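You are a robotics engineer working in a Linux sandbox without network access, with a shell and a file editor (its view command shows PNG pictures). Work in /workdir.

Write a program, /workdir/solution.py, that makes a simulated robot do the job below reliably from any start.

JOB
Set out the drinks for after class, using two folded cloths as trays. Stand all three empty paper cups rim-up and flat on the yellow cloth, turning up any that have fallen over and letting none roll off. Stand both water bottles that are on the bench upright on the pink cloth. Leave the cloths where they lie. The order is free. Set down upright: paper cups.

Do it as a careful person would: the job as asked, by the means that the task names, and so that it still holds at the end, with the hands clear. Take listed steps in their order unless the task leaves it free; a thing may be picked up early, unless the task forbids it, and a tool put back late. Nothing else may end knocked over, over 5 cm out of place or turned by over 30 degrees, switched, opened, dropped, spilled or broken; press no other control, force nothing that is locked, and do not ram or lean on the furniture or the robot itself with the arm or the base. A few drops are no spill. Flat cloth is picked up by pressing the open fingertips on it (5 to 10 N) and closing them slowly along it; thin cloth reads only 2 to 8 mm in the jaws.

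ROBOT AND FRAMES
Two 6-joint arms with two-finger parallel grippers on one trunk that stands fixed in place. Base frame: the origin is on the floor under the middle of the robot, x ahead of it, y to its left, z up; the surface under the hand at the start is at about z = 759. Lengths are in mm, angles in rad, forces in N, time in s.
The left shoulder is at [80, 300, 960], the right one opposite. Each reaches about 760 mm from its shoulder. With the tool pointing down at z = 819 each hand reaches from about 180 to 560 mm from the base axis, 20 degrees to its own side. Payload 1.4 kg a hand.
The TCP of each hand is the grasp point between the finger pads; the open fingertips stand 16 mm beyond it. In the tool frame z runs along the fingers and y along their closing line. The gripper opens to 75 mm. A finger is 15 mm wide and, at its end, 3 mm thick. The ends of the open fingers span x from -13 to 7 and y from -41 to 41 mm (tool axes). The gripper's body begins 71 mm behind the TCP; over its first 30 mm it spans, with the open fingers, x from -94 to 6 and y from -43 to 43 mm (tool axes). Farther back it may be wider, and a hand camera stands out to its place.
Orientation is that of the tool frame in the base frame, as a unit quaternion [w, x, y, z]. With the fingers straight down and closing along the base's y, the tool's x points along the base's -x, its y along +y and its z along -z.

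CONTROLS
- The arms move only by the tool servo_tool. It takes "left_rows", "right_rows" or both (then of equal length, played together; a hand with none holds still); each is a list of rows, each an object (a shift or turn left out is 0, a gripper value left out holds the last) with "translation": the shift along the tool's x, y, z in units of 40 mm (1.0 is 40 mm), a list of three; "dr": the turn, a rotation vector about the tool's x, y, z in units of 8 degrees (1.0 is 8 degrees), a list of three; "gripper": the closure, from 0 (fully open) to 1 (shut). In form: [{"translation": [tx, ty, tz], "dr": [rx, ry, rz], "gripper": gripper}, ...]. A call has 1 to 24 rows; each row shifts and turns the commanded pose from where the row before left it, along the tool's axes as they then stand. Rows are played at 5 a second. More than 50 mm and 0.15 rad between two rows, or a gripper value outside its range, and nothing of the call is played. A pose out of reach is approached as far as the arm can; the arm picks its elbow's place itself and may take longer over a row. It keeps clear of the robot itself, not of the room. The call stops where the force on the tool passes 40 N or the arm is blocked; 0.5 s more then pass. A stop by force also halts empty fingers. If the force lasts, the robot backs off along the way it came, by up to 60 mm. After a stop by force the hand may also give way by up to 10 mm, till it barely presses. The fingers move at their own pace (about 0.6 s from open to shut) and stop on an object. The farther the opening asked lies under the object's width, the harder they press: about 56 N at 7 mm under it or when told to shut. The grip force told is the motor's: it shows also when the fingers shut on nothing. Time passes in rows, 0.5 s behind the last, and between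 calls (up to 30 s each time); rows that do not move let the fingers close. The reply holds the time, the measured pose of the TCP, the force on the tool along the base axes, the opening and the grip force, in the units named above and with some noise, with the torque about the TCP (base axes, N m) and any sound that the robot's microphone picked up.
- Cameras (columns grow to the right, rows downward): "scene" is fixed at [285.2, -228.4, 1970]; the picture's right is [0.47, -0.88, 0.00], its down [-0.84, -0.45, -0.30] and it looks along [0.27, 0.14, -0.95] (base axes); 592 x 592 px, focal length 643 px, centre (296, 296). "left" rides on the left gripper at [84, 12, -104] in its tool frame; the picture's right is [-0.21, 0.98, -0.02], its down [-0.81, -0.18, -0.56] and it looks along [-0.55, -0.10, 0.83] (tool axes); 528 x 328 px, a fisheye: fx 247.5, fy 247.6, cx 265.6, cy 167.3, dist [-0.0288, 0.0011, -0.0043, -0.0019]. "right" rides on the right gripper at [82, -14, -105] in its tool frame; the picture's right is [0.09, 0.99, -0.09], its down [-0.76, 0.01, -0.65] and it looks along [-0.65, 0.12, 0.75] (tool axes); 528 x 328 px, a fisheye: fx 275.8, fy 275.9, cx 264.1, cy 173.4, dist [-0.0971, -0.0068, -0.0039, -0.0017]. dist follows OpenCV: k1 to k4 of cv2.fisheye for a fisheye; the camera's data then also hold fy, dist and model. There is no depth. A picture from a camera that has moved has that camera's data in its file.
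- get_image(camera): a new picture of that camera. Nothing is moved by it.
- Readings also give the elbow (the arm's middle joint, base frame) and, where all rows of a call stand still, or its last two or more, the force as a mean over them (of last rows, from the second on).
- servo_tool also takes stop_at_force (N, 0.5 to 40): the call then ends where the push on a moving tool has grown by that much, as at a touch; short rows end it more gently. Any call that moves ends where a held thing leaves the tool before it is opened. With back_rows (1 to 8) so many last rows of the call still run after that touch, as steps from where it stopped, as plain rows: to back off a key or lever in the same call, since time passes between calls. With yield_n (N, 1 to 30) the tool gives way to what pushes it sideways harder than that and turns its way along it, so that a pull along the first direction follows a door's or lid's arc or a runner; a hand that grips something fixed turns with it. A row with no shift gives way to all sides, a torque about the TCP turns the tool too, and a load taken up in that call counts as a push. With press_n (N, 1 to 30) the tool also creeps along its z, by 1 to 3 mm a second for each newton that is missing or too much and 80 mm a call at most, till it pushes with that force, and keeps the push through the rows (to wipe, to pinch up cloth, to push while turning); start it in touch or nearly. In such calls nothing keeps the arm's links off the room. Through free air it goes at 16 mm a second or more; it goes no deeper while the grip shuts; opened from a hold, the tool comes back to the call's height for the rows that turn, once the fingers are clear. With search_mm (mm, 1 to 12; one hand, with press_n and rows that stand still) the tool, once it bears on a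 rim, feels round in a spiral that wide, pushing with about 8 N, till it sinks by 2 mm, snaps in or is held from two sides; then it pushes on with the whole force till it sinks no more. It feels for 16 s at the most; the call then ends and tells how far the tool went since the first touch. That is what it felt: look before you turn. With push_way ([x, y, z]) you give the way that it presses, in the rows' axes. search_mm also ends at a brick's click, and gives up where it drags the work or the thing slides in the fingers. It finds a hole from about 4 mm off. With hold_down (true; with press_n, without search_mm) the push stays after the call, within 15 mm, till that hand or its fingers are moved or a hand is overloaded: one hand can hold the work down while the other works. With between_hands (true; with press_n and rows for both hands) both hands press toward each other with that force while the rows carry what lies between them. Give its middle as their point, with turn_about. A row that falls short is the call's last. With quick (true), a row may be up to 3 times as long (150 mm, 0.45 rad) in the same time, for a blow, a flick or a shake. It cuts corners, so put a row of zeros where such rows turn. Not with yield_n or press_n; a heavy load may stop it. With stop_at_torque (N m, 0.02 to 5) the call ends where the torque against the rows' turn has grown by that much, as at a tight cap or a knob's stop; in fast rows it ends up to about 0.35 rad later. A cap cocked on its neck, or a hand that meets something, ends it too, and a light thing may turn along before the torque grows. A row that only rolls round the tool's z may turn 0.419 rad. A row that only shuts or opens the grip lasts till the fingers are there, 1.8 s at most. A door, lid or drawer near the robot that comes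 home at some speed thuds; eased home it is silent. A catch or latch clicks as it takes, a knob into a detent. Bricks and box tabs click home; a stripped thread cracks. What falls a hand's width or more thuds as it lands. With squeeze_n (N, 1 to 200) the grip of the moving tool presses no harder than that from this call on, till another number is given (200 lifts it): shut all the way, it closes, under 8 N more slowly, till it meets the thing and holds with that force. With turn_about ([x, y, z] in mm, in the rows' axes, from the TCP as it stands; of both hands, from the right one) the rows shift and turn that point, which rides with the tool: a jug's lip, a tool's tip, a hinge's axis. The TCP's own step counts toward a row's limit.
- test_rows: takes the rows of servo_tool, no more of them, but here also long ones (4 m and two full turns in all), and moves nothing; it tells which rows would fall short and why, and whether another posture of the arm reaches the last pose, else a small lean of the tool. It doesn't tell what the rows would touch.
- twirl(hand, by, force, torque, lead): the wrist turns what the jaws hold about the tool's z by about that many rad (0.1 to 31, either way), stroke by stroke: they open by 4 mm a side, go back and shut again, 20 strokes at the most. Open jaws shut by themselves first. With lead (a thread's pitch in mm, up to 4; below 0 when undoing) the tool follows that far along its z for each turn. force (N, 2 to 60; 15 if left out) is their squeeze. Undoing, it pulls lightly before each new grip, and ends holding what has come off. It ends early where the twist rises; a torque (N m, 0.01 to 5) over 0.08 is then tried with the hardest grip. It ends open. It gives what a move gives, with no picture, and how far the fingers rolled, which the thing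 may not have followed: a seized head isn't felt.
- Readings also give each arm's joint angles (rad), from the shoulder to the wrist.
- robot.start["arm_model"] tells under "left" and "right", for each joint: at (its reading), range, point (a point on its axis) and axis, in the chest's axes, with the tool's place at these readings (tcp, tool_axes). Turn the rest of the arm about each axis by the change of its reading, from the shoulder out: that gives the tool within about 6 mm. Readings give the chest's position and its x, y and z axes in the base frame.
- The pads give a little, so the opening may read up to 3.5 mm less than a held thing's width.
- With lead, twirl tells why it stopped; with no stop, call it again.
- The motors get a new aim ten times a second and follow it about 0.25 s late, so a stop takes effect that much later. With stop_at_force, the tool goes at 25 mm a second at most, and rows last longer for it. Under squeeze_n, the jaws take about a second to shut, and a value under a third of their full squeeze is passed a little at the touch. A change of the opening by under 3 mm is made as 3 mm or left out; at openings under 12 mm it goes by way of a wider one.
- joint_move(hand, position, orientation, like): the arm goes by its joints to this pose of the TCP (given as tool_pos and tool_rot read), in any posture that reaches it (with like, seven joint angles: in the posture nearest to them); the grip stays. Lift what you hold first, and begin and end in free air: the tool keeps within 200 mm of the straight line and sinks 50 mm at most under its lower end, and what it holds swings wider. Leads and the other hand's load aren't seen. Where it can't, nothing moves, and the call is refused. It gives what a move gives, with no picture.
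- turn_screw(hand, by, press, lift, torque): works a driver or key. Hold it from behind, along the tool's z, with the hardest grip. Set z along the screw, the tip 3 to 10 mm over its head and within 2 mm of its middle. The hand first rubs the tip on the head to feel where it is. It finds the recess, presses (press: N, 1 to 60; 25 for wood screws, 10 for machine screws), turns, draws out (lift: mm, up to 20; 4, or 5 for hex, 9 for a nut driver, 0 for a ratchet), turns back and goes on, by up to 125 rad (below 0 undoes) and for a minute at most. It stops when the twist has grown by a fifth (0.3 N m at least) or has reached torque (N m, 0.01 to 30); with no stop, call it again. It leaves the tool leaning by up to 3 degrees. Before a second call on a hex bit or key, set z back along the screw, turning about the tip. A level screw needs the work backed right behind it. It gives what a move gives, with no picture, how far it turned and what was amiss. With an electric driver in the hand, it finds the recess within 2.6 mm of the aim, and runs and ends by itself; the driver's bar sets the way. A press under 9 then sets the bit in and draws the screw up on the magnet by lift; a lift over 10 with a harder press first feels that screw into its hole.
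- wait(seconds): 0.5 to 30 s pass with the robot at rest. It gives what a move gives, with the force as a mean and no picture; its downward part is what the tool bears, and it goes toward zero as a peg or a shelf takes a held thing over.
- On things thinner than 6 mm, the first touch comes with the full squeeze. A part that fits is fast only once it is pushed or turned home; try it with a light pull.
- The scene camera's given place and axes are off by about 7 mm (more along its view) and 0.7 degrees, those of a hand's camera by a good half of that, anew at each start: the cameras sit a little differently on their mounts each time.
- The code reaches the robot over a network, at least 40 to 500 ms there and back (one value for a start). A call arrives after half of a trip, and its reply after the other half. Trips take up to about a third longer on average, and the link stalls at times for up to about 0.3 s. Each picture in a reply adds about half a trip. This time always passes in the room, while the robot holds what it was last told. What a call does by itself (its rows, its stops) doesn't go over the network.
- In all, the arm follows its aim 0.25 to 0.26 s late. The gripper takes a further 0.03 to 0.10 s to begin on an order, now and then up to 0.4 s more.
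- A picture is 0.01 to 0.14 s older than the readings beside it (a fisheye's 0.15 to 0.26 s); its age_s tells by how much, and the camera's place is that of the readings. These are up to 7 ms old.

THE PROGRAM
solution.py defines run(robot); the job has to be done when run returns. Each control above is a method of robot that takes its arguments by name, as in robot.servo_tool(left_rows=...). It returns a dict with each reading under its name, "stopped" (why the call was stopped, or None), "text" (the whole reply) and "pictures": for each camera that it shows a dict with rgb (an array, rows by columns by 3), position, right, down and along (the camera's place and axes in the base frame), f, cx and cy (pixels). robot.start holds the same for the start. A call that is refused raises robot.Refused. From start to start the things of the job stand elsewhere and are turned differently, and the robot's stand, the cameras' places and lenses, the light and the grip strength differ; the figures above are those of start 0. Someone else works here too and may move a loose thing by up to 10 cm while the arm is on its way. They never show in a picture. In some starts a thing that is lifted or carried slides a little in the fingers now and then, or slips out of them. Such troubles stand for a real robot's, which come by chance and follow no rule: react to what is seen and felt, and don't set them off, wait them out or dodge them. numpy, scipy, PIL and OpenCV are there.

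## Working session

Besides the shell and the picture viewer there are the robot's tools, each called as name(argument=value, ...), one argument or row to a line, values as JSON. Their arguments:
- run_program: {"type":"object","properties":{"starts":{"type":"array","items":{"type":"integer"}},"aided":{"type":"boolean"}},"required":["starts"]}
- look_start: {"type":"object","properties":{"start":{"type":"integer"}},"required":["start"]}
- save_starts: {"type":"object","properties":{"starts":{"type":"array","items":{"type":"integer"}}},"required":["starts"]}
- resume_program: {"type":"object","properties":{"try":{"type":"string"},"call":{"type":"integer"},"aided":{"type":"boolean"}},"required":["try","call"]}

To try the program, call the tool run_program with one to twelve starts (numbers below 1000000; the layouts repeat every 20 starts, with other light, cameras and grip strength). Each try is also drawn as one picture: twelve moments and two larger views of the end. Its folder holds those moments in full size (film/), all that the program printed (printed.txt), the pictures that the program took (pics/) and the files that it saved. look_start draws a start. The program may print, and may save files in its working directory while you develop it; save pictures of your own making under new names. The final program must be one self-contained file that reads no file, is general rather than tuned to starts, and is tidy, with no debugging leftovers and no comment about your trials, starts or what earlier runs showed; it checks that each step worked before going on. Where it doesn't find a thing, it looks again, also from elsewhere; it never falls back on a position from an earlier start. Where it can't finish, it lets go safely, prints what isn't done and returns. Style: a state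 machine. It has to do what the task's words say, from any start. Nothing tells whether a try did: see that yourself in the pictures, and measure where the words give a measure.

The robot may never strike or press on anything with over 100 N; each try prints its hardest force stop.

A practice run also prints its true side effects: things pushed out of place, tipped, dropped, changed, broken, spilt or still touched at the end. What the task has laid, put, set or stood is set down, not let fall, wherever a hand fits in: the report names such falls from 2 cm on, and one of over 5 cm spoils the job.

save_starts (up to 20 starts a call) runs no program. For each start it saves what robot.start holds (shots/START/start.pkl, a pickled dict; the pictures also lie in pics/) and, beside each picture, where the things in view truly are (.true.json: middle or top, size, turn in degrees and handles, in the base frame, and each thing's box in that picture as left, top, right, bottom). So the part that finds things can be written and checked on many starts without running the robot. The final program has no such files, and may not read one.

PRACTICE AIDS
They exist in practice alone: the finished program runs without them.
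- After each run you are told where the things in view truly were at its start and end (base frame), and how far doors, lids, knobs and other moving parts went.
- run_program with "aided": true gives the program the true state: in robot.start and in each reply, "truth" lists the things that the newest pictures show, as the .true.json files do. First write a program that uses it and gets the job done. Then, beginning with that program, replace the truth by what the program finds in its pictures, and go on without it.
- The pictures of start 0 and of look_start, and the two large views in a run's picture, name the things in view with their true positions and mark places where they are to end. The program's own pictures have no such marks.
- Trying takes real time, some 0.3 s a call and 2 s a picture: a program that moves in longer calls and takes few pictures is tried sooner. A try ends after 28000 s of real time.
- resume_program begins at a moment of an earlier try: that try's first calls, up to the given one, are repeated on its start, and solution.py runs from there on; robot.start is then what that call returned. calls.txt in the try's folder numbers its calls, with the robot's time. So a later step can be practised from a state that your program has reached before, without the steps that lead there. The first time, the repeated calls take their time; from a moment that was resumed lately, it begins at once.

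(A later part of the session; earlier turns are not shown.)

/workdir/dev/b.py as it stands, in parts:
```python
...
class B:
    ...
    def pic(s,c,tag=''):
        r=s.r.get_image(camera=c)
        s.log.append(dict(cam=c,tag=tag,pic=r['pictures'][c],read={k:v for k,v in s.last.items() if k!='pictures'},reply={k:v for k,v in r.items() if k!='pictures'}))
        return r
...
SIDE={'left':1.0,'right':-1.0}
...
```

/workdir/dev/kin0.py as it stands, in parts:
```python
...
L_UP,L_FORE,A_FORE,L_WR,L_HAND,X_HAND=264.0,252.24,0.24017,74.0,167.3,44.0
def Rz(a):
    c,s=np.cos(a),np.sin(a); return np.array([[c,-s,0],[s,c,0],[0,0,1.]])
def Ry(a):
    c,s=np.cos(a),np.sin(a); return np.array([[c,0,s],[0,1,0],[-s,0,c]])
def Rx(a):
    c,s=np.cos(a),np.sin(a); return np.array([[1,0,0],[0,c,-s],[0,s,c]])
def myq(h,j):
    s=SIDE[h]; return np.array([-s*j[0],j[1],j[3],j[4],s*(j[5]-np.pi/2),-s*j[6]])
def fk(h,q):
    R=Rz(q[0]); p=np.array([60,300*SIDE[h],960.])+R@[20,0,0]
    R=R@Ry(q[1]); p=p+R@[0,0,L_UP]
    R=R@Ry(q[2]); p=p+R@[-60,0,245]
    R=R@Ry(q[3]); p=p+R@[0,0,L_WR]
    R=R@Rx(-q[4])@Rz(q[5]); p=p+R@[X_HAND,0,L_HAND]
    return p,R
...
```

```bash
cd /workdir; head -14 runs/003_start1/printed.txt | cut -c1-150; echo; grep -A1 left runs/003_start0/printed.txt | grep -v '^--' | cut -c1-110 | head -36; python3 -c "
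import pickle
for s in range(20):
    d=pickle.load(open(f'shots/{s}/start.pkl','rb')); print(s,d['left_tool_pos'],d['left_tool_rot'],d['right_tool_pos'],d['right_tool_rot'],d['chest position'],[(d['pictures'][h]['f'],d['pictures'][h].get('model')) for h in ('left','right')])"
```

```text
t=1.2 left cmd [400. 300. 990.] err [-108.3  265.9   -1.8] rot [0.55 0.76 0.6 ] F [-0.5, -2.6, -2.9] w 75.0 gf 0.1 stop None pics []
    qerr deg [45.09  1.38 -1.19  1.4  -2.62 44.58] dir [  0.  -7. -14.  16.   0.   0.]
t=1.2 right cmd [ 400. -300.  990.] err [ -4.9  -2.3 -11.4] rot [-0.46  1.1  -0.02] F [-2.0, -0.2, -3.3] w 75.0 gf 0.1 stop None pics []
    qerr deg [-0.17 -0.17  3.22 -1.81 -0.3  -0.17] dir [  0.  -7. -14.  16.   0.   0.]
t=4.1 left cmd [ 450.  300. 1040.] err [-110.6  266.8   -1.1] rot [ 0.61  0.93 -0.07] F [1.0, 0.0, -1.1] w 75.0 gf 0.1 stop None pics []
    qerr deg [ 48.19   5.21  -7.23  11.3  -20.9   44.58] dir [  0. -12.   6. -20.   0.   0.]
t=4.1 right cmd [ 450. -300. 1040.] err [-3.  -1.7 -8.2] rot [-0.55  0.68 -0.15] F [4.8, -1.8, 2.7] w 75.0 gf 0.0 stop None pics []
    qerr deg [ 0.   -0.29  2.17 -1.19 -0.53 -0.17] dir [  0. -12.   6. -20.   0.   0.]
t=6.7 left cmd [ 550.  300. 1040.] err [-111.6  267.1    8.4] rot [ 1.4  -0.03  0.21] F [2.4, 4.2, 3.9] w 75.0 gf 0.0 stop None pics []
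    qerr deg [ 42.11  -0.06  -3.26  10.88 -27.38  32.89] dir [  0.   9.  -4. -20.   0.   0.]
t=6.7 right cmd [ 550. -300. 1040.] err [-6.9 -1.9 -6.7] rot [-0.51  0.69  0.04] F [-7.3, -1.0, -3.8] w 75.0 gf 0.0 stop None pics []
    qerr deg [-0.11 -0.98  2.58 -0.92 -0.18 -0.52] dir [  0.   9.  -4. -20.   0.   0.]
t=9.8 left cmd [ 680.  300. 1050.] err [-113.6  266.4    5.4] rot [1.05 0.48 0.26] F [-7.8, -5.2, -2.3] w 75.0 gf 0.1 stop None pics []
    qerr deg [ 35.12  -6.48   7.38   4.14 -30.58  17.59] dir [  0.  16. -13. -24.   0.   0.]

t=1.2 left cmd [400. 300. 990.] err [-2.2 -1.8 -8.5] rot [ 0.25  0.07 -0.56] F [-1.6, -0.7, -2.2] w 75.0 gf 0.
    qerr deg [-0.52 -0.57  2.99 -2.21  0.18  0.17] dir [  0.  -7. -14.  16.   0.   0.]
t=4.5 left cmd [ 450.  300. 1040.] err [-2.5 -1.8 -5.4] rot [ 0.26  0.09 -0.52] F [-0.4, -0.4, -0.5] w 75.0 gf
    qerr deg [-0.29 -0.69  2.22 -1.48  0.13  0.29] dir [  0. -12.   6. -20.   0.   0.]
t=7.7 left cmd [ 550.  300. 1040.] err [-5.  -3.   0.3] rot [ 0.33 -0.65 -0.49] F [2.9, -0.4, 1.4] w 75.0 gf 0
    qerr deg [-0.4  -1.44  2.35 -1.38  0.13  0.29] dir [  0.   9.  -4. -20.   0.   0.]
t=11.3 left cmd [ 680.  300. 1050.] err [-5.7 -4.1  2.6] rot [ 0.37 -0.6  -0.58] F [-12.1, 0.6, -4.0] w 75.0 g
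    qerr deg [-0.4  -1.73  2.68 -1.53 -0.1   0.4 ] dir [  0.  16. -13. -24.   0.   0.]
t=15.0 left cmd [ 620.  120. 1050.] err [-1.6 -4.  -8.4] rot [ 0.17 -0.14 -0.37] F [-2.6, 0.3, -2.9] w 75.0 gf
    qerr deg [-0.58 -0.18  2.31 -2.35  0.28  0.11] dir [-17.  -5.   3.   6.  -2.   1.]
t=18.3 left cmd [ 500.  130. 1040.] err [-0.6 -3.  -5.1] rot [ 0.14 -0.69 -0.11] F [7.1, -2.8, 3.5] w 75.0 gf 
    qerr deg [-0.62 -0.6   2.45 -2.48  0.56 -0.14] dir [ -3. -11.   6.  25.  -1.   2.]
t=22.6 left cmd [ 500.  200. 1040.] err [-3.4 -4.  -6.9] rot [ 0.6  -0.11 -0.39] F [-1.4, -0.2, -1.4] w 75.0 g
    qerr deg [-0.89 -0.49  2.24 -1.75  0.86 -0.04] dir [  5. -10.  16.  -5.  -3.  64.]
t=28.8 left cmd [ 500.  200. 1040.] err [-4.1 -2.  -1.7] rot [ 0.73 -0.94 -0.64] F [0.2, 0.0, 0.7] w 75.0 gf 0
    qerr deg [-0.55 -1.3   2.35 -1.88  0.52  0.65] dir [  12.    5.   -6.    3.   -7. -111.]
t=33.7 left cmd [ 450.  250. 1040.] err [ 0.1 -2.2 -8.1] rot [ 0.66 -0.1  -0.28] F [3.1, -1.5, 0.8] w 75.0 gf 
    qerr deg [-0.7  -0.12  2.1  -1.96  0.81 -0.02] dir [  5.  -4.   0.  14. -17.  87.]
t=38.8 left cmd [ 450.  350. 1040.] err [-1.  -2.9 -5. ] rot [ 0.33  0.11 -1.15] F [6.2, -0.6, 2.5] w 75.0 gf 
    qerr deg [-0.41 -0.49  1.84 -1.62 -0.3   0.88] dir [  1.  -6.   8. -11.  47. -65.]
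t=42.5 left cmd [ 400.  300. 1150.] err [-2.4 -0.2 -4.4] rot [ 0.3  -0.16  0.17] F [3.9, -0.3, 2.8] w 75.0 gf 
    qerr deg [-0.29 -0.82  1.84 -1.1   0.53 -0.  ] dir [ -2. -24.   7.  -7. -17.  22.]
t=46.6 left cmd [400. 300. 990.] err [-1.8 -0.4 -1.6] rot [ 0.24 -1.07 -0.22] F [-7.9, -0.2, -3.6] w 75.0 gf 0
    qerr deg [-0.17 -1.6   2.71 -2.21  0.3   0.11] dir [  0.  42. -24.  37.   0.   0.]
t=49.9 left cmd [350. 300. 900.] err [ 0.3  0.5 -6. ] rot [ 0.46 -0.46 -0.46] F [5.9, -0.3, 0.8] w 75.0 gf 0.1
    qerr deg [-0.17  0.06  1.44 -1.99  0.41  0.17] dir [  0.  -4.  27. -18.   0.   0.]
t=52.8 left cmd [330. 300. 850.] err [ 2.5  1.4 -0.9] rot [ 0.43 -1.17 -0.38] F [-1.1, -0.7, 3.5] w 75.0 gf 0.
    qerr deg [-0.   -0.46  0.74 -1.43  0.41  0.29] dir [ 0.  9.  2. -1.  0.  0.]
t=57.1 left cmd [350. 300. 900.] err [-0.3  0.8 -6.7] rot [ 0.45 -0.13 -0.  ] F [0.1, 2.2, -0.6] w 75.0 gf 0.1
    qerr deg [-0.03  0.37  1.38 -1.95  0.41 -0.04] dir [ -7. -13.   3.   0.   0.  53.]
t=63.2 left cmd [350. 300. 900.] err [-1.6 -1.3 -5.2] rot [ 0.37 -0.18 -1.02] F [-2.9, -0.4, -1.3] w 75.0 gf 0
    qerr deg [-0.49 -0.03  1.49 -1.72  0.3   0.55] dir [  14.    0.    0.   -0.   -0. -106.]
t=67.5 left cmd [400. 300. 990.] err [-3.  -0.2 -2.6] rot [ 0.36 -1.07 -0.33] F [-7.6, 0.0, -3.5] w 75.0 gf 0.
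    qerr deg [-0.17 -1.88  3.34 -2.5   0.3  -0.  ] dir [ -7.   9. -32.  19.  -0.  53.]
t=72.5 left cmd [ 200.  520. 1150.] err [-0.4 -1.1 -4.5] rot [ 0.08 -0.44 -0.97] F [1.9, 0.1, 4.4] w 75.0 gf 0
    qerr deg [ 0.9  -1.04  2.05 -1.47 -1.68  0.86] dir [ 56. -48.  19. -16.   3.  -3.]
0 [399.6, 299.5, 886.6] [0.006, 0.004, 1.0, 0.003] [397.9, -300.7, 884.6] [0.002, -0.001, 1.0, 0.003] [0.1, 0.1, 959.8] [(247.5, 'fisheye'), (275.8, 'fisheye')]
1 [290.5, 568.5, 894.3] [0.0, -0.002, 1.0, 0.008] [396.5, -302.5, 884.3] [-0.001, -0.001, 1.0, -0.003] [-0.1, -0.1, 959.9] [(252.9, 'fisheye'), (263.8, 'fisheye')]
2 [397.0, 299.3, 885.1] [0.0, 0.006, 1.0, 0.005] [397.4, -303.0, 884.2] [0.001, 0.0, 1.0, -0.004] [-0.1, -0.1, 960.1] [(276.7, 'fisheye'), (271.8, 'fisheye')]
3 [397.2, 299.3, 885.0] [0.001, 0.006, 1.0, 0.004] [396.6, -299.3, 884.2] [-0.001, -0.005, 1.0, -0.003] [-0.0, -0.1, 960.1] [(251.9, 'fisheye'), (261.3, 'fisheye')]
4 [398.3, 302.0, 885.9] [0.003, -0.001, 1.0, -0.001] [396.3, -300.8, 884.2] [-0.002, 0.001, 1.0, 0.004] [-0.0, -0.0, 960.0] [(273.1, 'fisheye'), (263.2, 'fisheye')]
5 [395.3, 300.6, 888.7] [-0.003, 0.003, 1.0, 0.0] [396.5, -301.1, 884.4] [-0.001, -0.001, 1.0, -0.001] [0.0, -0.1, 959.9] [(250.6, 'fisheye'), (268.9, 'fisheye')]
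6 [398.7, 303.5, 885.5] [0.004, -0.001, 1.0, 0.004] [306.5, -299.6, 884.5] [0.003, -0.003, 1.0, 0.003] [0.0, 0.0, 959.9] [(271.1, 'fisheye'), (265.1, 'fisheye')]
7 [397.7, 299.7, 886.6] [0.002, 0.005, 1.0, 0.004] [399.6, -299.5, 885.5] [0.006, -0.005, 1.0, -0.003] [-0.1, 0.1, 960.1] [(264.8, 'fisheye'), (261.0, 'fisheye')]
8 [396.6, 299.7, 885.4] [0.0, 0.004, 1.0, 0.003] [398.1, -297.0, 884.4] [0.004, -0.004, 1.0, 0.003] [0.2, 0.1, 959.9] [(253.7, 'fisheye'), (268.1, 'fisheye')]
9 [254.5, 595.1, 888.3] [0.001, -0.001, 1.0, 0.009] [396.3, -300.8, 884.0] [-0.002, 0.0, 1.0, 0.004] [0.0, 0.1, 960.2] [(272.2, 'fisheye'), (239.4, 'fisheye')]
10 [396.2, 303.1, 885.3] [-0.001, -0.001, 1.0, 0.0] [397.8, -301.5, 884.0] [0.002, 0.002, 1.0, 0.003] [0.2, -0.0, 960.0] [(268.6, 'fisheye'), (253.5, 'fisheye')]
11 [397.7, 299.8, 886.3] [0.003, 0.004, 1.0, 0.003] [398.0, -303.5, 884.5] [0.003, 0.0, 1.0, -0.004] [-0.0, -0.0, 959.9] [(262.5, 'fisheye'), (259.0, 'fisheye')]
12 [397.5, 299.8, 884.7] [0.001, 0.004, 1.0, 0.004] [397.0, -300.8, 884.1] [0.001, 0.0, 1.0, 0.004] [0.1, -0.2, 959.9] [(254.8, 'fisheye'), (257.9, 'fisheye')]
13 [397.6, 302.9, 885.8] [0.002, 0.001, 1.0, 0.004] [397.7, -300.3, 884.6] [0.002, -0.002, 1.0, 0.004] [0.0, -0.0, 960.1] [(269.4, 'fisheye'), (253.7, 'fisheye')]
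14 [397.4, 300.9, 885.2] [0.001, 0.0, 1.0, -0.003] [396.8, -300.0, 884.3] [-0.001, -0.003, 1.0, 0.0] [-0.0, 0.1, 960.2] [(239.9, 'fisheye'), (240.7, 'fisheye')]
15 [397.9, 299.7, 885.0] [0.003, 0.005, 1.0, 0.003] [395.2, -300.0, 884.1] [-0.003, -0.001, 1.0, 0.004] [-0.1, 0.0, 960.1] [(283.0, 'fisheye'), (260.9, 'fisheye')]
16 [397.1, 300.6, 885.3] [0.001, 0.004, 1.0, 0.005] [396.0, -302.6, 884.4] [-0.002, 0.0, 1.0, -0.003] [-0.2, -0.1, 960.0] [(246.2, 'fisheye'), (266.5, 'fisheye')]
17 [272.3, 588.0, 888.2] [0.001, -0.001, 1.0, 0.008] [398.0, -300.8, 884.0] [0.002, -0.002, 1.0, 0.004] [-0.1, -0.0, 960.0] [(271.7, 'fisheye'), (267.5, 'fisheye')]
18 [399.5, 301.4, 886.2] [0.007, 0.0, 1.0, -0.003] [397.2, -299.2, 884.3] [0.001, -0.004, 1.0, -0.003] [-0.0, -0.1, 959.9] [(260.5, 'fisheye'), (257.0, 'fisheye')]
19 [397.5, 299.1, 885.5] [0.002, 0.003, 1.0, -0.004] [398.2, -303.3, 884.4] [0.003, 0.0, 1.0, -0.004] [0.0, -0.2, 960.0] [(267.7, 'fisheye'), (257.9, 'fisheye')]
```

```bash
cd /workdir; python3 -c "
import pickle,numpy as np,cv2
L=pickle.load(open('runs/003_start5/log.pkl','rb'))
ims=[e['pic']['rgb'][::-1,::-1,::-1] for e in L if e['tag']=='grip' and e['cam']=='left']
g=lambda i:(255*(i/255.)**0.55).astype(np.uint8)
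ims=[cv2.resize(g(i),None,fx=1.5,fy=1.5,interpolation=cv2.INTER_CUBIC) for i in ims]
cv2.imwrite('my/a.png',np.vstack([np.hstack(ims[i:i+2]) for i in (0,2,4)]))
"
```

```text
(no output)
```

View /workdir/my/a.png

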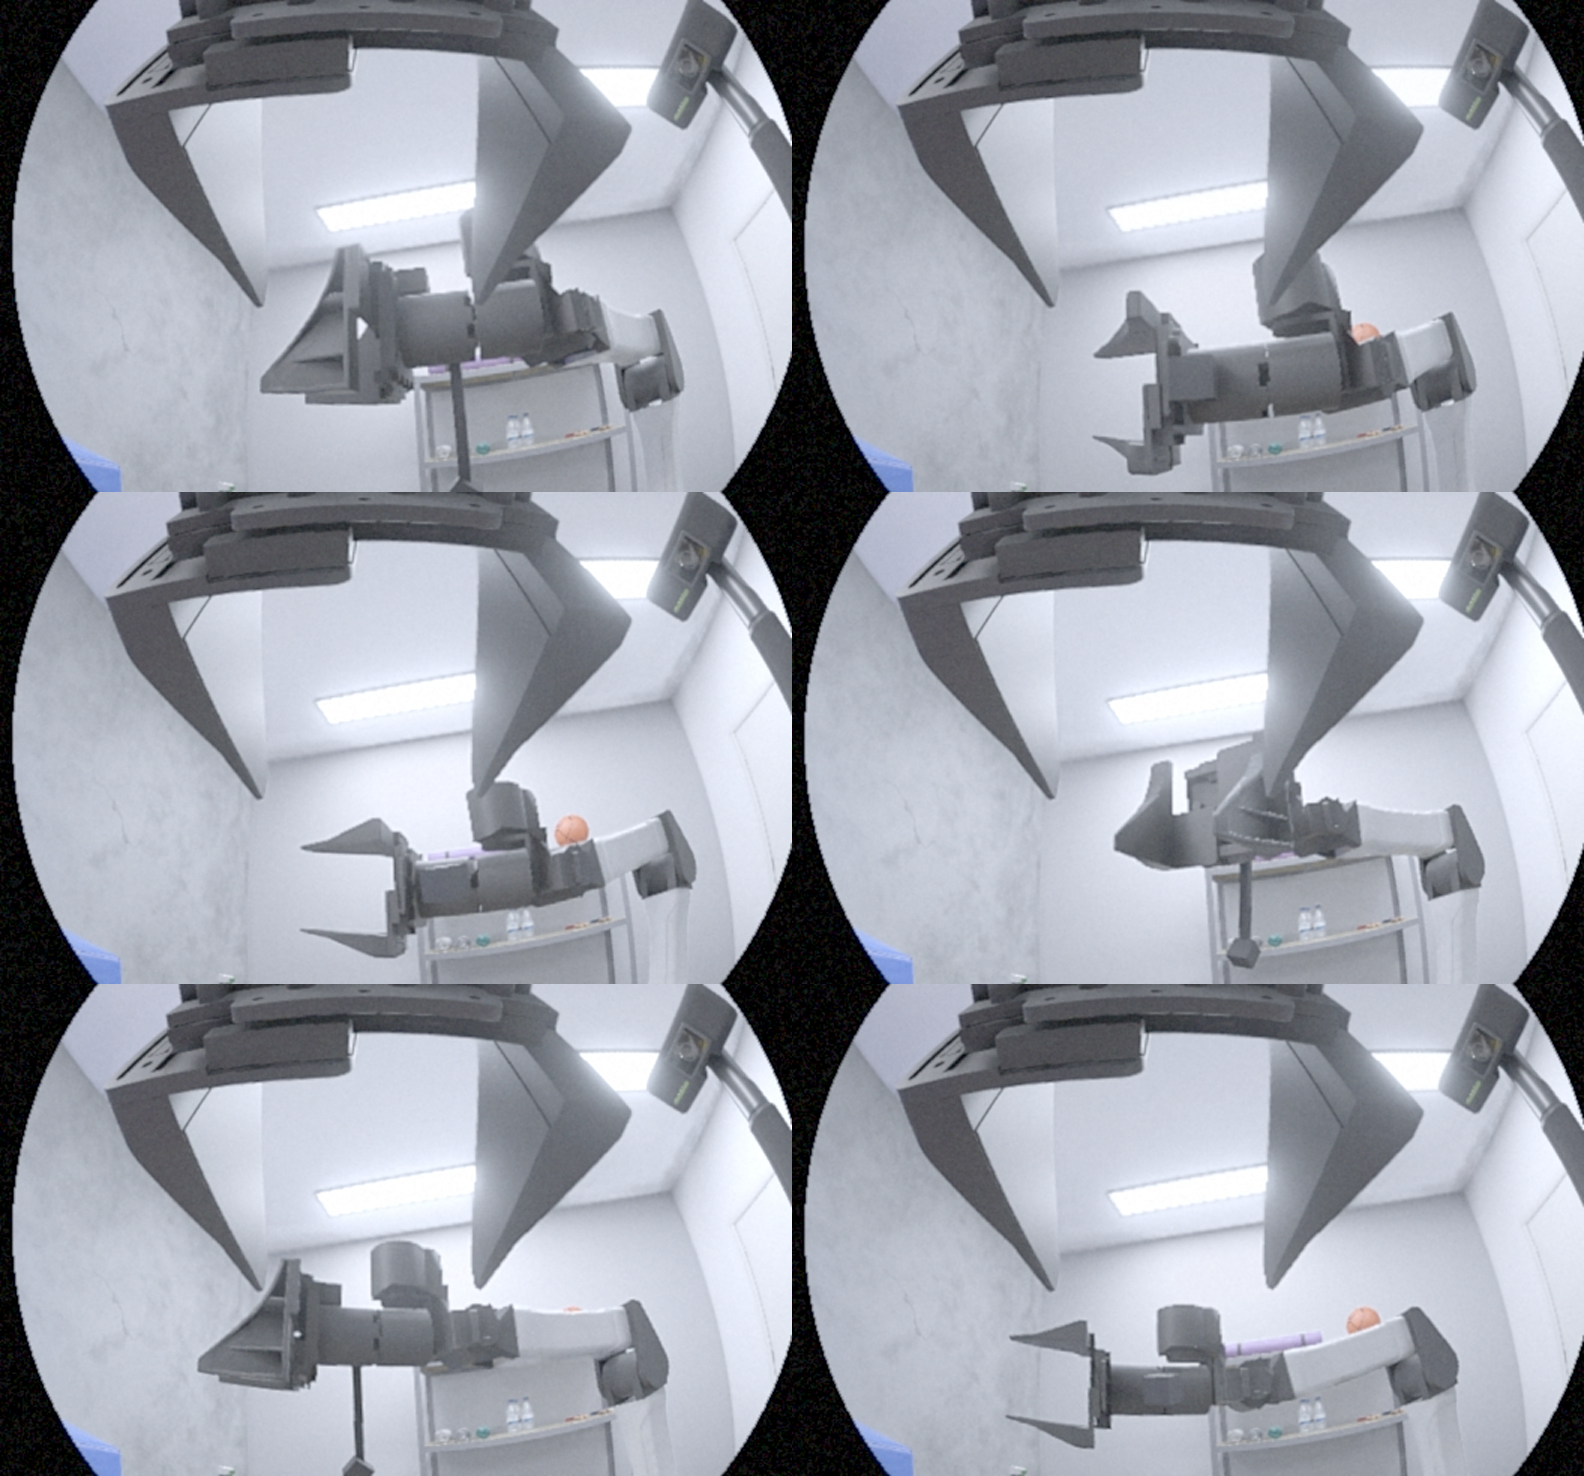

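```bash
cd /workdir && cat > dev/reg0.py <<'EOF'
import sys; sys.path.insert(0,'/workdir/dev')
from b import *
from scipy.optimize import least_squares
class Cam:
    def __init__(s,pic):
        s.p=np.array(pic['position'],float); R=np.array([pic['right'],pic['down'],pic['along']],float).T
        u,_,v=np.linalg.svd(R); s.R=u@v
        s.f=np.array([pic['f'],pic.get('fy',pic['f'])]); s.c=np.array([pic['cx'],pic['cy']],float)+OFF[0 if 'dist' in pic else 1]; s.k=pic.get('dist'); s.rgb=pic['rgb']
    def proj(s,X,p=None,R=None):
        v=(X-(s.p if p is None else p))@(s.R if R is None else R)
        if s.k is None: return v[...,:2]/np.maximum(v[...,2:],1e-6)*s.f+s.c
        r=np.maximum(np.hypot(v[...,0],v[...,1]),1e-9); t=np.minimum(np.arctan2(r,v[...,2]),1.35); t2=t*t
        d=t*(1+t2*(s.k[0]+t2*(s.k[1]+t2*(s.k[2]+t2*s.k[3]))))
        return v[...,:2]*(d/r)[...,None]*s.f+s.c
    def rays(s,uv):
        m=(uv-s.c)/s.f
        if s.k is None:
            v=np.concatenate([m,np.ones_like(m[...,:1])],-1); return v/np.linalg.norm(v,axis=-1,keepdims=True)
        d=np.maximum(np.linalg.norm(m,axis=-1),1e-9); T=np.linspace(0,1.3,400); t2=T*T
        t=np.interp(d,T*(1+t2*(s.k[0]+t2*(s.k[1]+t2*(s.k[2]+t2*s.k[3])))),T)
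        return np.concatenate([m*(np.sin(t)/d)[...,None],np.cos(t)[...,None]],-1)
    def hit(s,uv,z,p=None,R=None):
        p=s.p if p is None else p; d=s.rays(uv)@(s.R if R is None else R).T
        return p+d*((z-p[2])/d[...,2:])
OFF=[-0.5,-0.5]
def speck(rgb):
    g=cv2.GaussianBlur(rgb.astype(np.float32).mean(2),(0,0),0.6)
    bg=cv2.medianBlur(g.astype(np.uint8),11).astype(np.float32)
    s=np.clip((g-bg)/(bg+20),-0.1,1.0)
    bad=cv2.dilate((bg>125).astype(np.uint8),np.ones((7,7)))>0
    s[bad]=0
    return s
X0,X1,Y0,Y1,RES=150,1000,-750,750,1.5
def ortho(c,z):
    if not hasattr(c,'sp'): c.sp=speck(c.rgb)
    xs=np.arange(X0,X1,RES); ys=np.arange(Y0,Y1,RES)
    P=np.stack(list(np.meshgrid(xs,ys))+[np.full((len(ys),len(xs)),z)],-1)
    uv=c.proj(P).astype(np.float32)
    o=cv2.remap(c.sp,uv[...,0],uv[...,1],cv2.INTER_LINEAR)
    h,w=c.sp.shape
    ok=(uv[...,0]>2)&(uv[...,0]<w-3)&(uv[...,1]>2)&(uv[...,1]<h-3)
    if c.k is not None: ok&=np.linalg.norm(uv-c.c,axis=-1)<250
    d=np.linalg.norm(P-c.p,axis=-1); ok&=d/c.f[0]*d/(c.p[2]-z)<(4.5 if c.k is not None else 9)
    return cv2.GaussianBlur(o*ok,(0,0),0.8),ok
def match(a,oka,b,okb,S,W=20,step=20):
    out=[]
    H,Wd=a.shape
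    for y in range(W+S,H-W-S,step):
        for x in range(W+S,Wd-W-S,step):
            if oka[y-W:y+W,x-W:x+W].mean()<0.9 or not okb[y,x]: continue
            t=a[y-W:y+W+1,x-W:x+W+1]
            if t.std()<0.015: continue
            r=cv2.matchTemplate(b[y-W-S:y+W+S+1,x-W-S:x+W+S+1],t,cv2.TM_CCOEFF_NORMED)
            _,m,_,(i,j)=cv2.minMaxLoc(r)
            if m<0.45 or i in(0,2*S) or j in(0,2*S): continue
            dx=0.5*(r[j,i-1]-r[j,i+1])/(r[j,i-1]-2*m+r[j,i+1]); dy=0.5*(r[j-1,i]-r[j+1,i])/(r[j-1,i]-2*m+r[j+1,i])
            out.append((X0+x*RES,Y0+y*RES,X0+(x+i+dx-S)*RES,Y0+(y+j+dy-S)*RES,m))
    return np.array(out).reshape(-1,5)
def register(c,ref,okr,z):
    for S in (36,8,4):
        o,ok=ortho(c,z); M=match(o,ok,ref,okr,S)
        if len(M)<8: return None
        if S>10:
            Hm,inl=cv2.findHomography(M[:,:2],M[:,2:4],cv2.RANSAC,3.0); M=M[inl[:,0]>0]
        uv=c.proj(np.c_[M[:,:2],np.full(len(M),z)]); T=M[:,2:4]
        f=lambda x:(c.hit(uv,z,c.p+x[:3],Rot.from_rotvec(x[3:]/200).as_matrix()@c.R)[:,:2]-T).ravel()
        r=least_squares(f,np.zeros(6),loss='soft_l1' if S>10 else 'cauchy',f_scale=0.7)
        c.p=c.p+r.x[:3]; c.R=Rot.from_rotvec(r.x[3:]/200).as_matrix()@c.R
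    e=np.linalg.norm(r.fun.reshape(-1,2),axis=1); g=e<1.5
    return uv[g],T[g],np.median(e),np.median(M[g,4])
if __name__=='__main__':
    L=pickle.load(open(sys.argv[1]+'/log.pkl','rb')); z=float(sys.argv[2])
    sc=Cam([e for e in L if e['tag']=='clear'][0]['pic']); ref,okr=ortho(sc,z)
    out=[]
    for h in SIDE:
      for e in L:
        if e['cam']!=h or e['tag']: continue
        c=Cam(e['pic']); p0,R0=c.p,c.R; r=register(c,ref,okr,z)
        tp=np.array(e['read'][h+'_tool_pos']); 
        if r is None: print('fail'); continue
        dR=c.R@R0.T; tt=c.p+dR@(tp-p0)
        if len(sys.argv)>3: print(h,tp.round(),len(r[0]),np.round(r[2:],2),'dTCP',(tt-tp).round(1),'drot',np.degrees(Rot.from_matrix(dR).as_rotvec()).round(2))
        out.append(dict(h=h,e=e,uv=r[0],suv=sc.proj(np.c_[r[1],np.full(len(r[1]),z)]),p=c.p,R=c.R))
    pickle.dump((out,[e for e in L if e['tag']=='clear'][0]),open(sys.argv[1]+'/reg.pkl','wb'))
EOF
time python3 dev/reg0.py runs/003_start0 758.5 v
```

```text
left [398. 298. 981.] 233 [0.53 0.87] dTCP [ 11.2 -11.1 -10.4] drot [0.75 3.13 1.85]
left [ 448.  298. 1035.] 157 [0.32 0.89] dTCP [ 12.9 -10.2 -13. ] drot [-0.26  3.15  2.11]
left [ 546.  297. 1040.] 92 [0.26 0.89] dTCP [ 15.1 -10.8 -13.3] drot [-0.74  3.3   2.21]
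fail
fail
left [ 499.  127. 1035.] 91 [0.47 0.85] dTCP [ 16.8  -9.5 -12. ] drot [1.19 3.39 2.32]
left [ 497.  196. 1033.] 120 [0.26 0.84] dTCP [  8.1 -19.3 -14.1] drot [1.3  3.59 2.34]
left [ 496.  198. 1038.] 134 [0.29 0.92] dTCP [ 15.8  -6.8 -16.6] drot [0.14 3.49 2.2 ]
left [ 450.  248. 1032.] 108 [0.39 0.87] dTCP [ 11.4 -20.8 -10. ] drot [0.44 4.56 1.89]
left [ 449.  347. 1036.] 125 [0.24 0.9 ] dTCP [ 12.4  -7.  -11.8] drot [-0.62  2.67  1.91]
fail
left [398. 300. 989.] 229 [0.58 0.88] dTCP [ 11.1 -11.5  -9.9] drot [0.69 3.11 1.79]
left [350. 300. 894.] 174 [0.43 0.87] dTCP [ 11.1 -12.2  -9.7] drot [0.89 3.12 1.8 ]
left [333. 301. 849.] 126 [0.26 0.88] dTCP [ 11.7 -13.7  -8.2] drot [1.22 2.99 1.37]
left [350. 301. 893.] 149 [0.26 0.92] dTCP [  7.1 -18.5  -9.4] drot [1.67 3.04 2.05]
left [348. 299. 895.] 150 [0.2 0.9] dTCP [  6.4  -6.4 -10.9] drot [0.47 2.91 1.63]
left [397. 299. 988.] 227 [0.53 0.88] dTCP [ 11.  -10.1 -10.2] drot [0.63 3.1  2.01]
right [ 399. -301.  981.] 264 [0.24 0.92] dTCP [  5.9 -13.1   5.2] drot [-1.76  1.85  0.75]
right [ 448. -301. 1034.] 123 [0.26 0.84] dTCP [  2.4 -13.1   2. ] drot [-1.52  2.01  0.11]
right [ 545. -301. 1038.] 53 [0.26 0.83] dTCP [  2.6 -11.8  -0.9] drot [-1.39  2.21 -0.34]
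fail
fail
right [ 502. -132. 1034.] 64 [0.22 0.78] dTCP [  4.3 -16.   -2.1] drot [-2.51  1.46 -0.43]
right [ 497. -200. 1032.] 124 [0.25 0.91] dTCP [  3.8 -10.5  -1.2] drot [-2.11  1.84  0.07]
right [ 495. -202. 1036.] 125 [0.26 0.86] dTCP [  2.4 -14.4  -3.9] drot [-1.97  1.94 -0.2 ]
right [ 450. -252. 1032.] 82 [0.22 0.81] dTCP [  3.9 -12.6  -0.5] drot [-1.39  1.99  0.05]
right [ 448. -350. 1032.] 95 [0.34 0.8 ] dTCP [  1.4 -10.2   0.5] drot [-1.38  2.16  0.12]
fail
right [ 396. -302.  985.] 259 [0.25 0.92] dTCP [  5.4 -13.6   5.5] drot [-1.71  1.79  0.62]
right [ 348. -301.  893.] 232 [0.21 0.94] dTCP [  7.3 -14.7   5.2] drot [-1.68  1.77  0.75]
right [ 328. -301.  848.] 187 [0.2  0.92] dTCP [  9.7 -14.9   6.4] drot [-1.64  1.52  1.02]
right [ 349. -302.  893.] 141 [0.24 0.93] dTCP [  8.3 -13.1   6.1] drot [-1.59  1.69  0.74]
right [ 348. -301.  893.] 165 [0.22 0.94] dTCP [  4.1 -13.6   3.7] drot [-1.6   2.11  1.09]
right [ 397. -303.  986.] 260 [0.25 0.92] dTCP [  5.4 -13.7   5.6] drot [-1.72  1.81  0.59]
real	0m9.924s
user	0m9.305s
sys	0m0.872s
```

```bash
cd /workdir && python3 dev/reg0.py runs/003_start5 753.3 | sort | uniq -c;  python3 dev/reg0.py runs/003_start1 761 | sort | uniq -c; cat > dev/fit0.py <<'EOF'
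from reg0 import *
np.set_printoptions(suppress=True,linewidth=200)
def chain(h,q):
    R=Rz(q[0]); p1=np.array([60,300*SIDE[h],960.])+R@[20,0,0]; ay=R[:,1]
    R=R@Ry(q[1]); p2=p1+R@[0,0,L_UP]
    R=R@Ry(q[2]); p3=p2+R@[-60,0,245]
    R=R@Ry(q[3]); p4=p3+R@[0,0,L_WR]; a4=-R[:,0]
    R=R@Rx(-q[4])@Rz(q[5]); c=p4+R@[0,0,70]
    ms=[(1.4,(p1+p2)/2),(1.0,(p2+p3)/2),(0.45,p4),(0.9,c)]
    tq=lambda p,a,k:sum(np.cross(x-p,[0,0,-9.81e-3*m])@a for m,x in ms[k:])
    return np.array([0,tq(p1,ay,0),tq(p2,ay,1),tq(p3,ay,2),tq(p4,a4,3),0])
def fit(run,z0,mode,verbose=False):
    out,se=pickle.load(open(run+'/reg.pkl','rb')); sc=Cam(se['pic'])
    out=[o for o in out if len(o['uv'])>25]
    for o in out:
        o['c']=Cam(o['e']['pic']); h=o['h']; r=o['e']['read']; o['q']=myq(h,r[h+'_joint angles']); o['tau']=chain(h,o['q']); o['T']=fk(h,o['q'])
        k=np.random.RandomState(0).permutation(len(o['uv']))[:60]; o['uv']=o['uv'][k]; o['suv']=o['suv'][k]
    D=np.pi/180
    sig=np.r_[[7,7,10],[.7*D]*3,[8]]
    arm=np.r_[[3*D]*6,[0.5*D]*4,[4,4,4],[.5*D]*3,[10]*3,[2*D]*3]
    if 'b' not in mode: arm[16:19]=1e-6
    if 'r' not in mode: arm[19:22]=1e-9
    if 'm' in mode: arm[10:13]=20; arm[13:16]=3*D
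    sig=np.r_[sig,arm,arm]
    def pose(o,x):
        a=x[7:29] if o['h']=='left' else x[29:]
        p,R=fk(o['h'],o['q']+a[:6]+np.r_[0,a[6:10],0]*o['tau']); p0,R0=o['T']; c=o['c']
        B=np.array([60,300*SIDE[o['h']],920.]); Rb=Rot.from_rotvec(a[19:22]).as_matrix(); p=B+Rb@(p-B); R=Rb@R
        return p+a[16:19]+R@(R0.T@(c.p-p0)+a[10:13]),R@Rot.from_rotvec(a[13:16]).as_matrix()@R0.T@c.R,p+a[16:19]-p0
    def f(y,sep=False):
        x=y*sig; z=z0+x[6]; sp=sc.p+x[:3]; sR=Rot.from_rotvec(x[3:6]).as_matrix()@sc.R
        res=[(o['c'].hit(o['uv'],z,*pose(o,x)[:2])-sc.hit(o['suv'],z,sp,sR))[:,:2].ravel() for o in out]
        if sep: return res
        return np.r_[np.concatenate(res)/1.0,y]
    r=least_squares(f,np.zeros(len(sig))); x=r.x*sig
    print(run,mode,'rms',np.concatenate(f(r.x,1)).std().round(3),np.array([np.sqrt((e**2).mean()) for e in f(r.x,1)]).round(1))
    print(' scene',x[:3].round(1),(x[3:6]/D).round(2),'dz',x[6].round(1))
    for a in (x[7:29],x[29:]): print(' dq',(a[:6]/D).round(2),'c',(a[6:10]/D).round(2),'mount',a[10:13].round(1),(a[13:16]/D).round(2),'base',a[16:19].round(1),(a[19:22]/D).round(2))
    if verbose:
        for o in out: print(o['h'],o['T'][0].round(),pose(o,x)[2].round(1))
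if __name__=='__main__':
  for run,z in(('runs/003_start0',758.5),('runs/003_start5',753.3),('runs/003_start1',761)):
    for m in('','m','mbr'): fit(run,z,m)
EOF
cd /workdir && time PYTHONPATH=dev python3 dev/fit0.py
```

```text
      6 fail
      4 failTraceback (most recent call last):
  File "/workdir/dev/fit0.py", line 1, in <module>
    from reg0 import *
  File "/workdir/dev/reg0.py", line 2, in <module>
    from b import *
  File "/workdir/dev/b.py", line 1, in <module>
    import numpy as np, cv2, pickle, time, os
ModuleNotFoundError: No module named 'cv2'

real	0m0.075s
user	0m0.116s
sys	0m0.000s
```

```bash
cd /workdir && echo $PYTHONPATH; time python3 dev/fit0.py
```

```text
runs/003_start0  rms 0.815 [0.5 0.5 0.5 1.1 1.3 0.8 0.6 0.9 0.5 0.8 0.7 0.5 0.8 1.1 0.5 0.5 0.7 1.3 1.1 1.1 0.8 1.2 0.5 0.8 0.7 0.5 0.6 0.7]
 scene [-11.4  -3.8   7.6] [0.79 0.64 0.17] dz 3.1
 dq [ 0.1  -2.62  2.63  3.79  1.29 -2.06] c [ 0.1  -0.24  0.52  1.01] mount [-8.7  2.2  9.6] [0.2  0.01 0.21] base [-0. -0.  0.] [-0. -0.  0.]
 dq [ 0.91 -3.35  2.29  3.13 -1.39 -0.11] c [ 0.12 -0.15  0.62  1.55] mount [-2.  -1.7  0.3] [ 0.13 -0.36  0.02] base [-0. -0. -0.] [-0.  0.  0.]
runs/003_start0 m rms 0.813 [0.5 0.5 0.5 1.1 1.3 0.7 0.6 0.9 0.5 0.8 0.7 0.5 0.8 1.1 0.5 0.5 0.7 1.3 1.1 1.1 0.8 1.2 0.5 0.8 0.7 0.5 0.6 0.7]
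 scene [-11.4  -3.8   7.6] [0.79 0.64 0.17] dz 3.1
 dq [ 0.1  -2.64  2.64  3.8   1.3  -6.74] c [ 0.1  -0.24  0.53  1.03] mount [-10.3  11.9   9.7] [0.2  0.02 4.89] base [ 0. -0. -0.] [ 0.  0. -0.]
 dq [ 0.91 -3.34  2.29  3.13 -1.39  0.63] c [ 0.12 -0.15  0.62  1.55] mount [-2.2 -3.3  0.3] [ 0.12 -0.37 -0.72] base [-0. -0. -0.] [-0.  0. -0.]
runs/003_start0 mbr rms 0.724 [0.6 0.3 0.5 0.9 1.  0.7 0.6 0.8 0.4 0.6 0.7 0.5 0.6 1.  0.5 0.4 0.8 1.  0.9 1.1 0.8 1.  0.5 0.8 0.5 0.5 0.6 0.7]
 scene [-5.8  1.2 -0.3] [0.57 0.45 0.14] dz 3.1
 dq [ 0.04 -0.41  0.87  3.79  1.45 -5.14] c [ 0.07 -0.05  0.37  1.28] mount [-10.    8.6   9.6] [ 0.26 -0.04  3.27] base [ 5.7 -3.7 -2. ] [-0.21 -1.13  0.02]
 dq [ 0.62 -1.41  0.94  3.22 -1.46  1.28] c [ 0.09 -0.04  0.46  1.5 ] mount [-2.7 -4.9 -0.9] [ 0.09 -0.4  -1.34] base [ 6.1  1.3 -2.5] [-0.02 -0.95  0.27]
runs/003_start5  rms 0.94 [0.6 0.5 1.  0.8 0.9 0.8 1.3 0.8 0.4 0.6 0.7 0.9 1.  0.7 0.7 0.6 1.7 1.5 1.4 0.8 1.3 1.  0.7 0.5 0.8 0.7 1.2]
 scene [4.5 4.8 2.5] [ 0.15 -0.18 -0.88] dz 5.7
 dq [-1.12 -3.89  1.89 -2.29 -1.62 -0.82] c [0.16 0.06 0.21 1.21] mount [-6.2 -5.8  7.8] [ 0.29 -0.11 -0.07] base [ 0.  0. -0.] [ 0. -0. -0.]
 dq [-1.28 -6.04  4.53 -0.6  -0.21 -1.26] c [ 0.23 -0.13  0.45  1.23] mount [-0.5 -0.7 -1.1] [-0.53 -0.33  0.17] base [ 0. -0.  0.] [-0.  0.  0.]
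runs/003_start5 m rms 0.938 [0.6 0.5 1.  0.8 0.9 0.8 1.3 0.8 0.4 0.6 0.7 0.9 1.  0.7 0.7 0.6 1.7 1.5 1.4 0.8 1.3 1.  0.7 0.5 0.8 0.7 1.2]
 scene [4.5 4.8 2.5] [ 0.14 -0.17 -0.87] dz 5.6
 dq [-1.12 -3.94  1.93 -2.29 -1.62  3.11] c [0.16 0.06 0.22 1.23] mount [ -6.6 -13.6   7.9] [ 0.29 -0.12 -4.  ] base [-0.  0.  0.] [ 0. -0. -0.]
 dq [-1.27 -6.04  4.53 -0.61 -0.21 -3.54] c [ 0.23 -0.13  0.45  1.22] mount [-0.2  4.4 -1.1] [-0.53 -0.34  2.45] base [ 0. -0. -0.] [-0.  0. -0.]
runs/003_start5 mbr rms 0.85 [0.6 0.5 1.1 0.7 0.8 0.7 1.2 0.8 0.4 0.6 0.7 0.9 1.  0.7 0.5 0.7 1.1 1.2 1.3 0.8 1.1 0.9 0.7 0.4 0.7 0.6 1.1]
 scene [ 4.1  2.6 -1.4] [ 0.11 -0.33 -0.04] dz 2.9
 dq [-0.17 -2.12  0.92 -2.34 -1.66  3.94] c [0.12 0.11 0.17 1.28] mount [ -6.4 -15.2   7.7] [ 0.29 -0.16 -4.83] base [-5.9 -2.7 -2.3] [ 0.03 -0.71 -0.07]
 dq [-0.28 -1.52  1.94 -0.74 -0.26 -3.25] c [ 0.11 -0.02  0.37  1.34] mount [ 0.3  3.9 -1.6] [-0.53 -0.36  2.23] base [-2.5 -2.5 -0.8] [ 0.03 -1.52 -0.12]
runs/003_start1  rms 0.966 [0.8 0.5 1.9 0.6 0.8 0.2 0.7 1.3 0.9 1.  0.8 0.8 1.1 1.5 0.7 1.1 1.  1.  1.2 1.  1.7 1.2 1.  0.9 0.9 0.6 0.6 0.8]
 scene [ 35.3 -16.7   2.8] [ 0.33  1.04 -1.38] dz 2.1
 dq [-1.3  -0.47  0.46 -3.13 -0.74  2.01] c [ 0.07 -0.16  0.25 -0.15] mount [ 1.6  2.1 -1.9] [-0.06 -0.44  0.04] base [-0.  0.  0.] [-0.  0.  0.]
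 dq [-1.44 -2.84  1.69 -0.2   0.24  0.02] c [ 0.12 -0.17  0.68  1.45] mount [0.  3.5 1. ] [-0.01  0.13  0.03] base [-0.  0.  0.] [-0. -0. -0.]
runs/003_start1 m rms 0.966 [0.8 0.5 1.9 0.6 0.8 0.2 0.7 1.3 0.9 1.  0.8 0.8 1.1 1.5 0.7 1.1 1.  1.  1.2 1.  1.6 1.2 1.  0.9 0.9 0.6 0.6 0.8]
 scene [ 35.3 -16.7   2.8] [ 0.33  1.04 -1.38] dz 2.1
 dq [-1.3  -0.48  0.46 -3.13 -0.74  0.37] c [ 0.07 -0.16  0.25 -0.15] mount [ 1.2  5.7 -2. ] [-0.05 -0.45  1.67] base [ 0. -0. -0.] [0. 0. 0.]
 dq [-1.44 -2.85  1.69 -0.2   0.24 -2.56] c [ 0.12 -0.17  0.68  1.45] mount [-0.1  9.4  1. ] [-0.01  0.13  2.61] base [ 0. -0.  0.] [-0. -0. -0.]
runs/003_start1 mbr rms 0.867 [0.9 0.4 1.7 0.5 0.6 0.3 0.6 1.1 0.7 0.6 0.5 0.8 0.5 1.3 0.7 1.1 1.1 0.8 1.1 1.  1.6 1.2 1.  0.8 0.7 0.6 0.6 0.8]
 scene [ 2.3 -2.  -0.1] [0.35 1.05 0.21] dz 2.2
 dq [ 0.09  1.72 -1.23 -3.56 -0.3   0.11] c [ 0.04  0.12  0.17 -0.07] mount [-0.3  5.4 -2. ] [-0.11 -0.32  1.91] base [-11.   -0.5  -0.7] [ 0.18 -1.49  0.04]
 dq [ 0.1  -1.62  0.75 -0.05  0.25 -3.16] c [ 0.09 -0.08  0.54  1.38] mount [-0.3 10.4 -0.2] [-0.05  0.09  3.21] base [ 6.3  4.6 -2.5] [-0.02 -0.61  0.04]
real	0m10.301s
user	0m17.634s
sys	0m0.092s
```

```bash
cd /workdir && cat > dev/fit1.py <<'EOF'
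from fit0 import *
def fit(run,z0,mode,verbose=False):
    out,se=pickle.load(open(run+'/reg.pkl','rb')); sc=Cam(se['pic']); sf=sc.f.copy()
    out=[o for o in out if len(o['uv'])>25]
    L=pickle.load(open(run+'/log.pkl','rb')); prev={}; dirs={}
    for e in L:
        for h in SIDE:
            q=myq(h,e['read'][h+'_joint angles']); t=e['read']['time_s']
            if h in prev and (h,t) not in dirs:
                d=q-prev[h][0]; dirs[h,t]=np.clip(prev[h][1]+d/0.005,-1,1)
            prev[h]=(q,dirs.get((h,t),np.zeros(6)))
    for o in out:
        o['c']=c=Cam(o['e']['pic']); h=o['h']; r=o['e']['read']; o['q']=myq(h,r[h+'_joint angles']); o['tau']=chain(h,o['q']); o['T']=fk(h,o['q']); o['dir']=dirs[h,r['time_s']]
        o['K']=(c.f.copy(),c.c.copy(),c.k.copy())
        k=np.random.RandomState(0).permutation(len(o['uv']))[:60]; o['uv']=o['uv'][k]; o['suv']=o['suv'][k]
    D=np.pi/180
    sig=np.r_[[7,7,10],[.7*D]*3,[8],[0.01 if 'f' in mode else 1e-9]]
    arm=np.r_[[1*D,1*D,1*D,3*D,2*D,2*D],[0.5*D]*4,[4,4,4],[.5*D]*3,[6]*3,[1*D]*3,[0.01 if 'f' in mode else 1e-9],[2 if 'c' in mode else 1e-9]*2,[0.01 if 'c' in mode else 1e-9],[0.3*D if 'd' in mode else 1e-9]*6,[0.3*D if 's' in mode else 1e-9]*2]
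    n=len(arm); sig=np.r_[sig,arm,arm]
    def pose(o,x):
        a=x[8:8+n] if o['h']=='left' else x[8+n:]
        p,R=fk(o['h'],o['q']+a[:6]+np.r_[0,a[6:10],0]*o['tau']+a[26:32]*o['dir']+np.r_[0,0,0,a[32:34],0]*np.tanh(o['tau']/0.05)); p0,R0=o['T']; c=o['c']
        c.f=o['K'][0]*(1+a[22]); c.c=o['K'][1]+a[23:25]; c.k=o['K'][2]+[a[25],0,0,0]
        B=np.array([60,300*SIDE[o['h']],920.]); Rb=Rot.from_rotvec(a[19:22]).as_matrix(); p=B+Rb@(p-B); R=Rb@R
        return p+a[16:19]+R@(R0.T@(c.p-p0)+a[10:13]),R@Rot.from_rotvec(a[13:16]).as_matrix()@R0.T@c.R,p+a[16:19]-p0
    def f(y,sep=False):
        x=y*sig; z=z0+x[6]; sp=sc.p+x[:3]; sR=Rot.from_rotvec(x[3:6]).as_matrix()@sc.R; sc.f=sf*(1+x[7])
        res=[]
        for o in out:
            P=pose(o,x); res.append((o['c'].hit(o['uv'],z,*P[:2])-sc.hit(o['suv'],z,sp,sR))[:,:2].ravel())
        if sep: return res
        return np.r_[np.concatenate(res)/1.0,y]
    r=least_squares(f,np.zeros(len(sig))); x=r.x*sig
    print(run,mode,'rms',np.concatenate(f(r.x,1)).std().round(3))
    if not verbose: return
    print(' scene',x[:3].round(1),(x[3:6]/D).round(2),'dz',x[6].round(1),'f%',(x[7]*100).round(2))
    for a in (x[8:8+n],x[8+n:]): print(' dq',(a[:6]/D).round(2),'c',(a[6:10]/D).round(2),'mount',a[10:13].round(1),(a[13:16]/D).round(2),'base',a[16:19].round(1),(a[19:22]/D).round(2),'\n     K',(a[22:26]*[100,1,1,100]).round(2),'play',(a[26:]/D).round(2))
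for run,z in(('runs/003_start0',758.5),('runs/003_start5',753.3),('runs/003_start1',761)):
    for m in('f','fc','fcd','fcds'): fit(run,z,m,m=='fcds')
EOF
python3 dev/fit1.py
```

```text
runs/003_start0 f rms 0.721
runs/003_start0 fc rms 0.706
runs/003_start0 fcd rms 0.388
runs/003_start0 fcds rms 0.382
 scene [-5.9  3.6 -5. ] [0.51 0.4  0.1 ] dz 4.5 f% -0.33
 dq [ 0.01 -0.28  0.37  3.39  1.57 -1.79] c [0.09 0.06 0.26 1.06] mount [-9.2  1.7  7.8] [ 0.23 -0.12 -0.08] base [ 3.7 -4.4 -0.3] [-0.33 -1.16  0.01] 
     K [ 0.33  0.31  0.55 -0.16] play [-0.11 -0.03  0.01 -0.    0.02 -0.02  0.05  0.08]
 dq [ 0.44 -0.31 -0.54  2.76 -1.57 -0.3 ] c [0.08 0.13 0.23 0.41] mount [-2.8 -1.3 -3. ] [-0.09 -0.42  0.04] base [ 0.6  1.8 -0.4] [ 0.1  -0.9   0.44] 
     K [ 0.03  0.99  0.58 -0.03] play [-0.12 -0.05 -0.01 -0.02 -0.06 -0.04  0.02  0.11]
runs/003_start5 f rms 0.848
runs/003_start5 fc rms 0.817
runs/003_start5 fcd rms 0.461
runs/003_start5 fcds rms 0.451
 scene [ 9.2  3.3 -0.9] [ 0.15 -0.38  0.09] dz 3.3 f% 0.18
 dq [-0.04 -0.82  0.32 -2.82 -1.54 -1.12] c [ 0.06  0.17 -0.05  0.23] mount [-5.7 -4.7  4.1] [ 0.11 -0.15  0.15] base [-3.7 -2.5 -2.3] [-0.   -0.89 -0.04] 
     K [ 0.25  1.07  0.19 -0.04] play [-0.11 -0.01 -0.05 -0.07 -0.03 -0.03  0.06  0.12]
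 dq [-0.15  0.42 -0.32 -1.24 -0.47 -1.23] c [0.08 0.22 0.07 0.47] mount [-0.4 -0.9 -4.3] [-0.95 -0.36 -0.08] base [-3.1  0.   0.8] [ 0.23 -1.74 -0.15] 
     K [ 0.14  1.69  0.69 -0.05] play [-0.16 -0.05  0.   -0.01  0.01 -0.03 -0.01  0.16]
runs/003_start1 f rms 0.865
runs/003_start1 fc rms 0.828
runs/003_start1 fcd rms 0.392
runs/003_start1 fcds rms 0.364
 scene [ 5.6 -1.2  6.2] [0.49 1.06 0.31] dz 0.9 f% 0.13
 dq [ 0.19  0.57 -0.29 -3.36 -0.51  2.06] c [0.04 0.02 0.29 0.35] mount [-0.8  0.1  0.9] [-0.22 -0.24  0.08] base [-7.5 -0.7 -0.9] [-0.12 -1.23  0.19] 
     K [-0.04 -0.42  0.1  -0.22] play [-0.13 -0.01 -0.01  0.01 -0.03 -0.02  0.05  0.07]
 dq [ 0.13  0.67 -0.96 -0.95  0.12 -0.19] c [0.05 0.12 0.17 0.31] mount [-0.7  3.6 -3.9] [-0.35  0.13 -0.03] base [ 3.4  1.5 -1.8] [ 0.19 -1.05  0.13] 
     K [ 0.1   1.46  0.5  -0.02] play [-0.17 -0.03 -0.01 -0.01 -0.05 -0.05  0.04  0.1 ]
```

save_starts(
  starts=[20,21,23,26,28,32,38,39,58,78,1018,48,1008,40],
)

```text
shots/20: start.pkl, pics/000_scene.true.json, pics/000_right.true.json, pics/000_left.true.json
shots/21: start.pkl, pics/000_scene.true.json, pics/000_right.true.json, pics/000_left.true.json
shots/23: start.pkl, 
shots/26: start.pkl, 
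shots/28: start.pkl, pics/000_scene.true.json, pics/000_right.true.json, pics/000_left.true.json
shots/32: start.pkl, 
shots/38: start.pkl, pics/000_scene.true.json, pics/000_right.true.json, pics/000_left.true.json
shots/39: start.pkl, 
shots/58: start.pkl, pics/000_scene.true.json, pics/000_right.true.json, pics/000_left.true.json
shots/78: start.pkl, pics/000_scene.true.json, pics/000_right.true.json, pics/000_left.true.json
shots/1018: start.pkl, pics/000_scene.true.json, pics/000_right.true.json, pics/000_left.true.json
shots/48: start.pkl, pics/000_scene.true.json, pics/000_right.true.json, pics/000_left.true.json
shots/1008: start.pkl, pics/000_scene.true.json, pics/000_right.true.json, pics/000_left.true.json
shots/40: start.pkl, pics/000_scene.true.json, pics/000_right.true.json, pics/000_left.true.json
```

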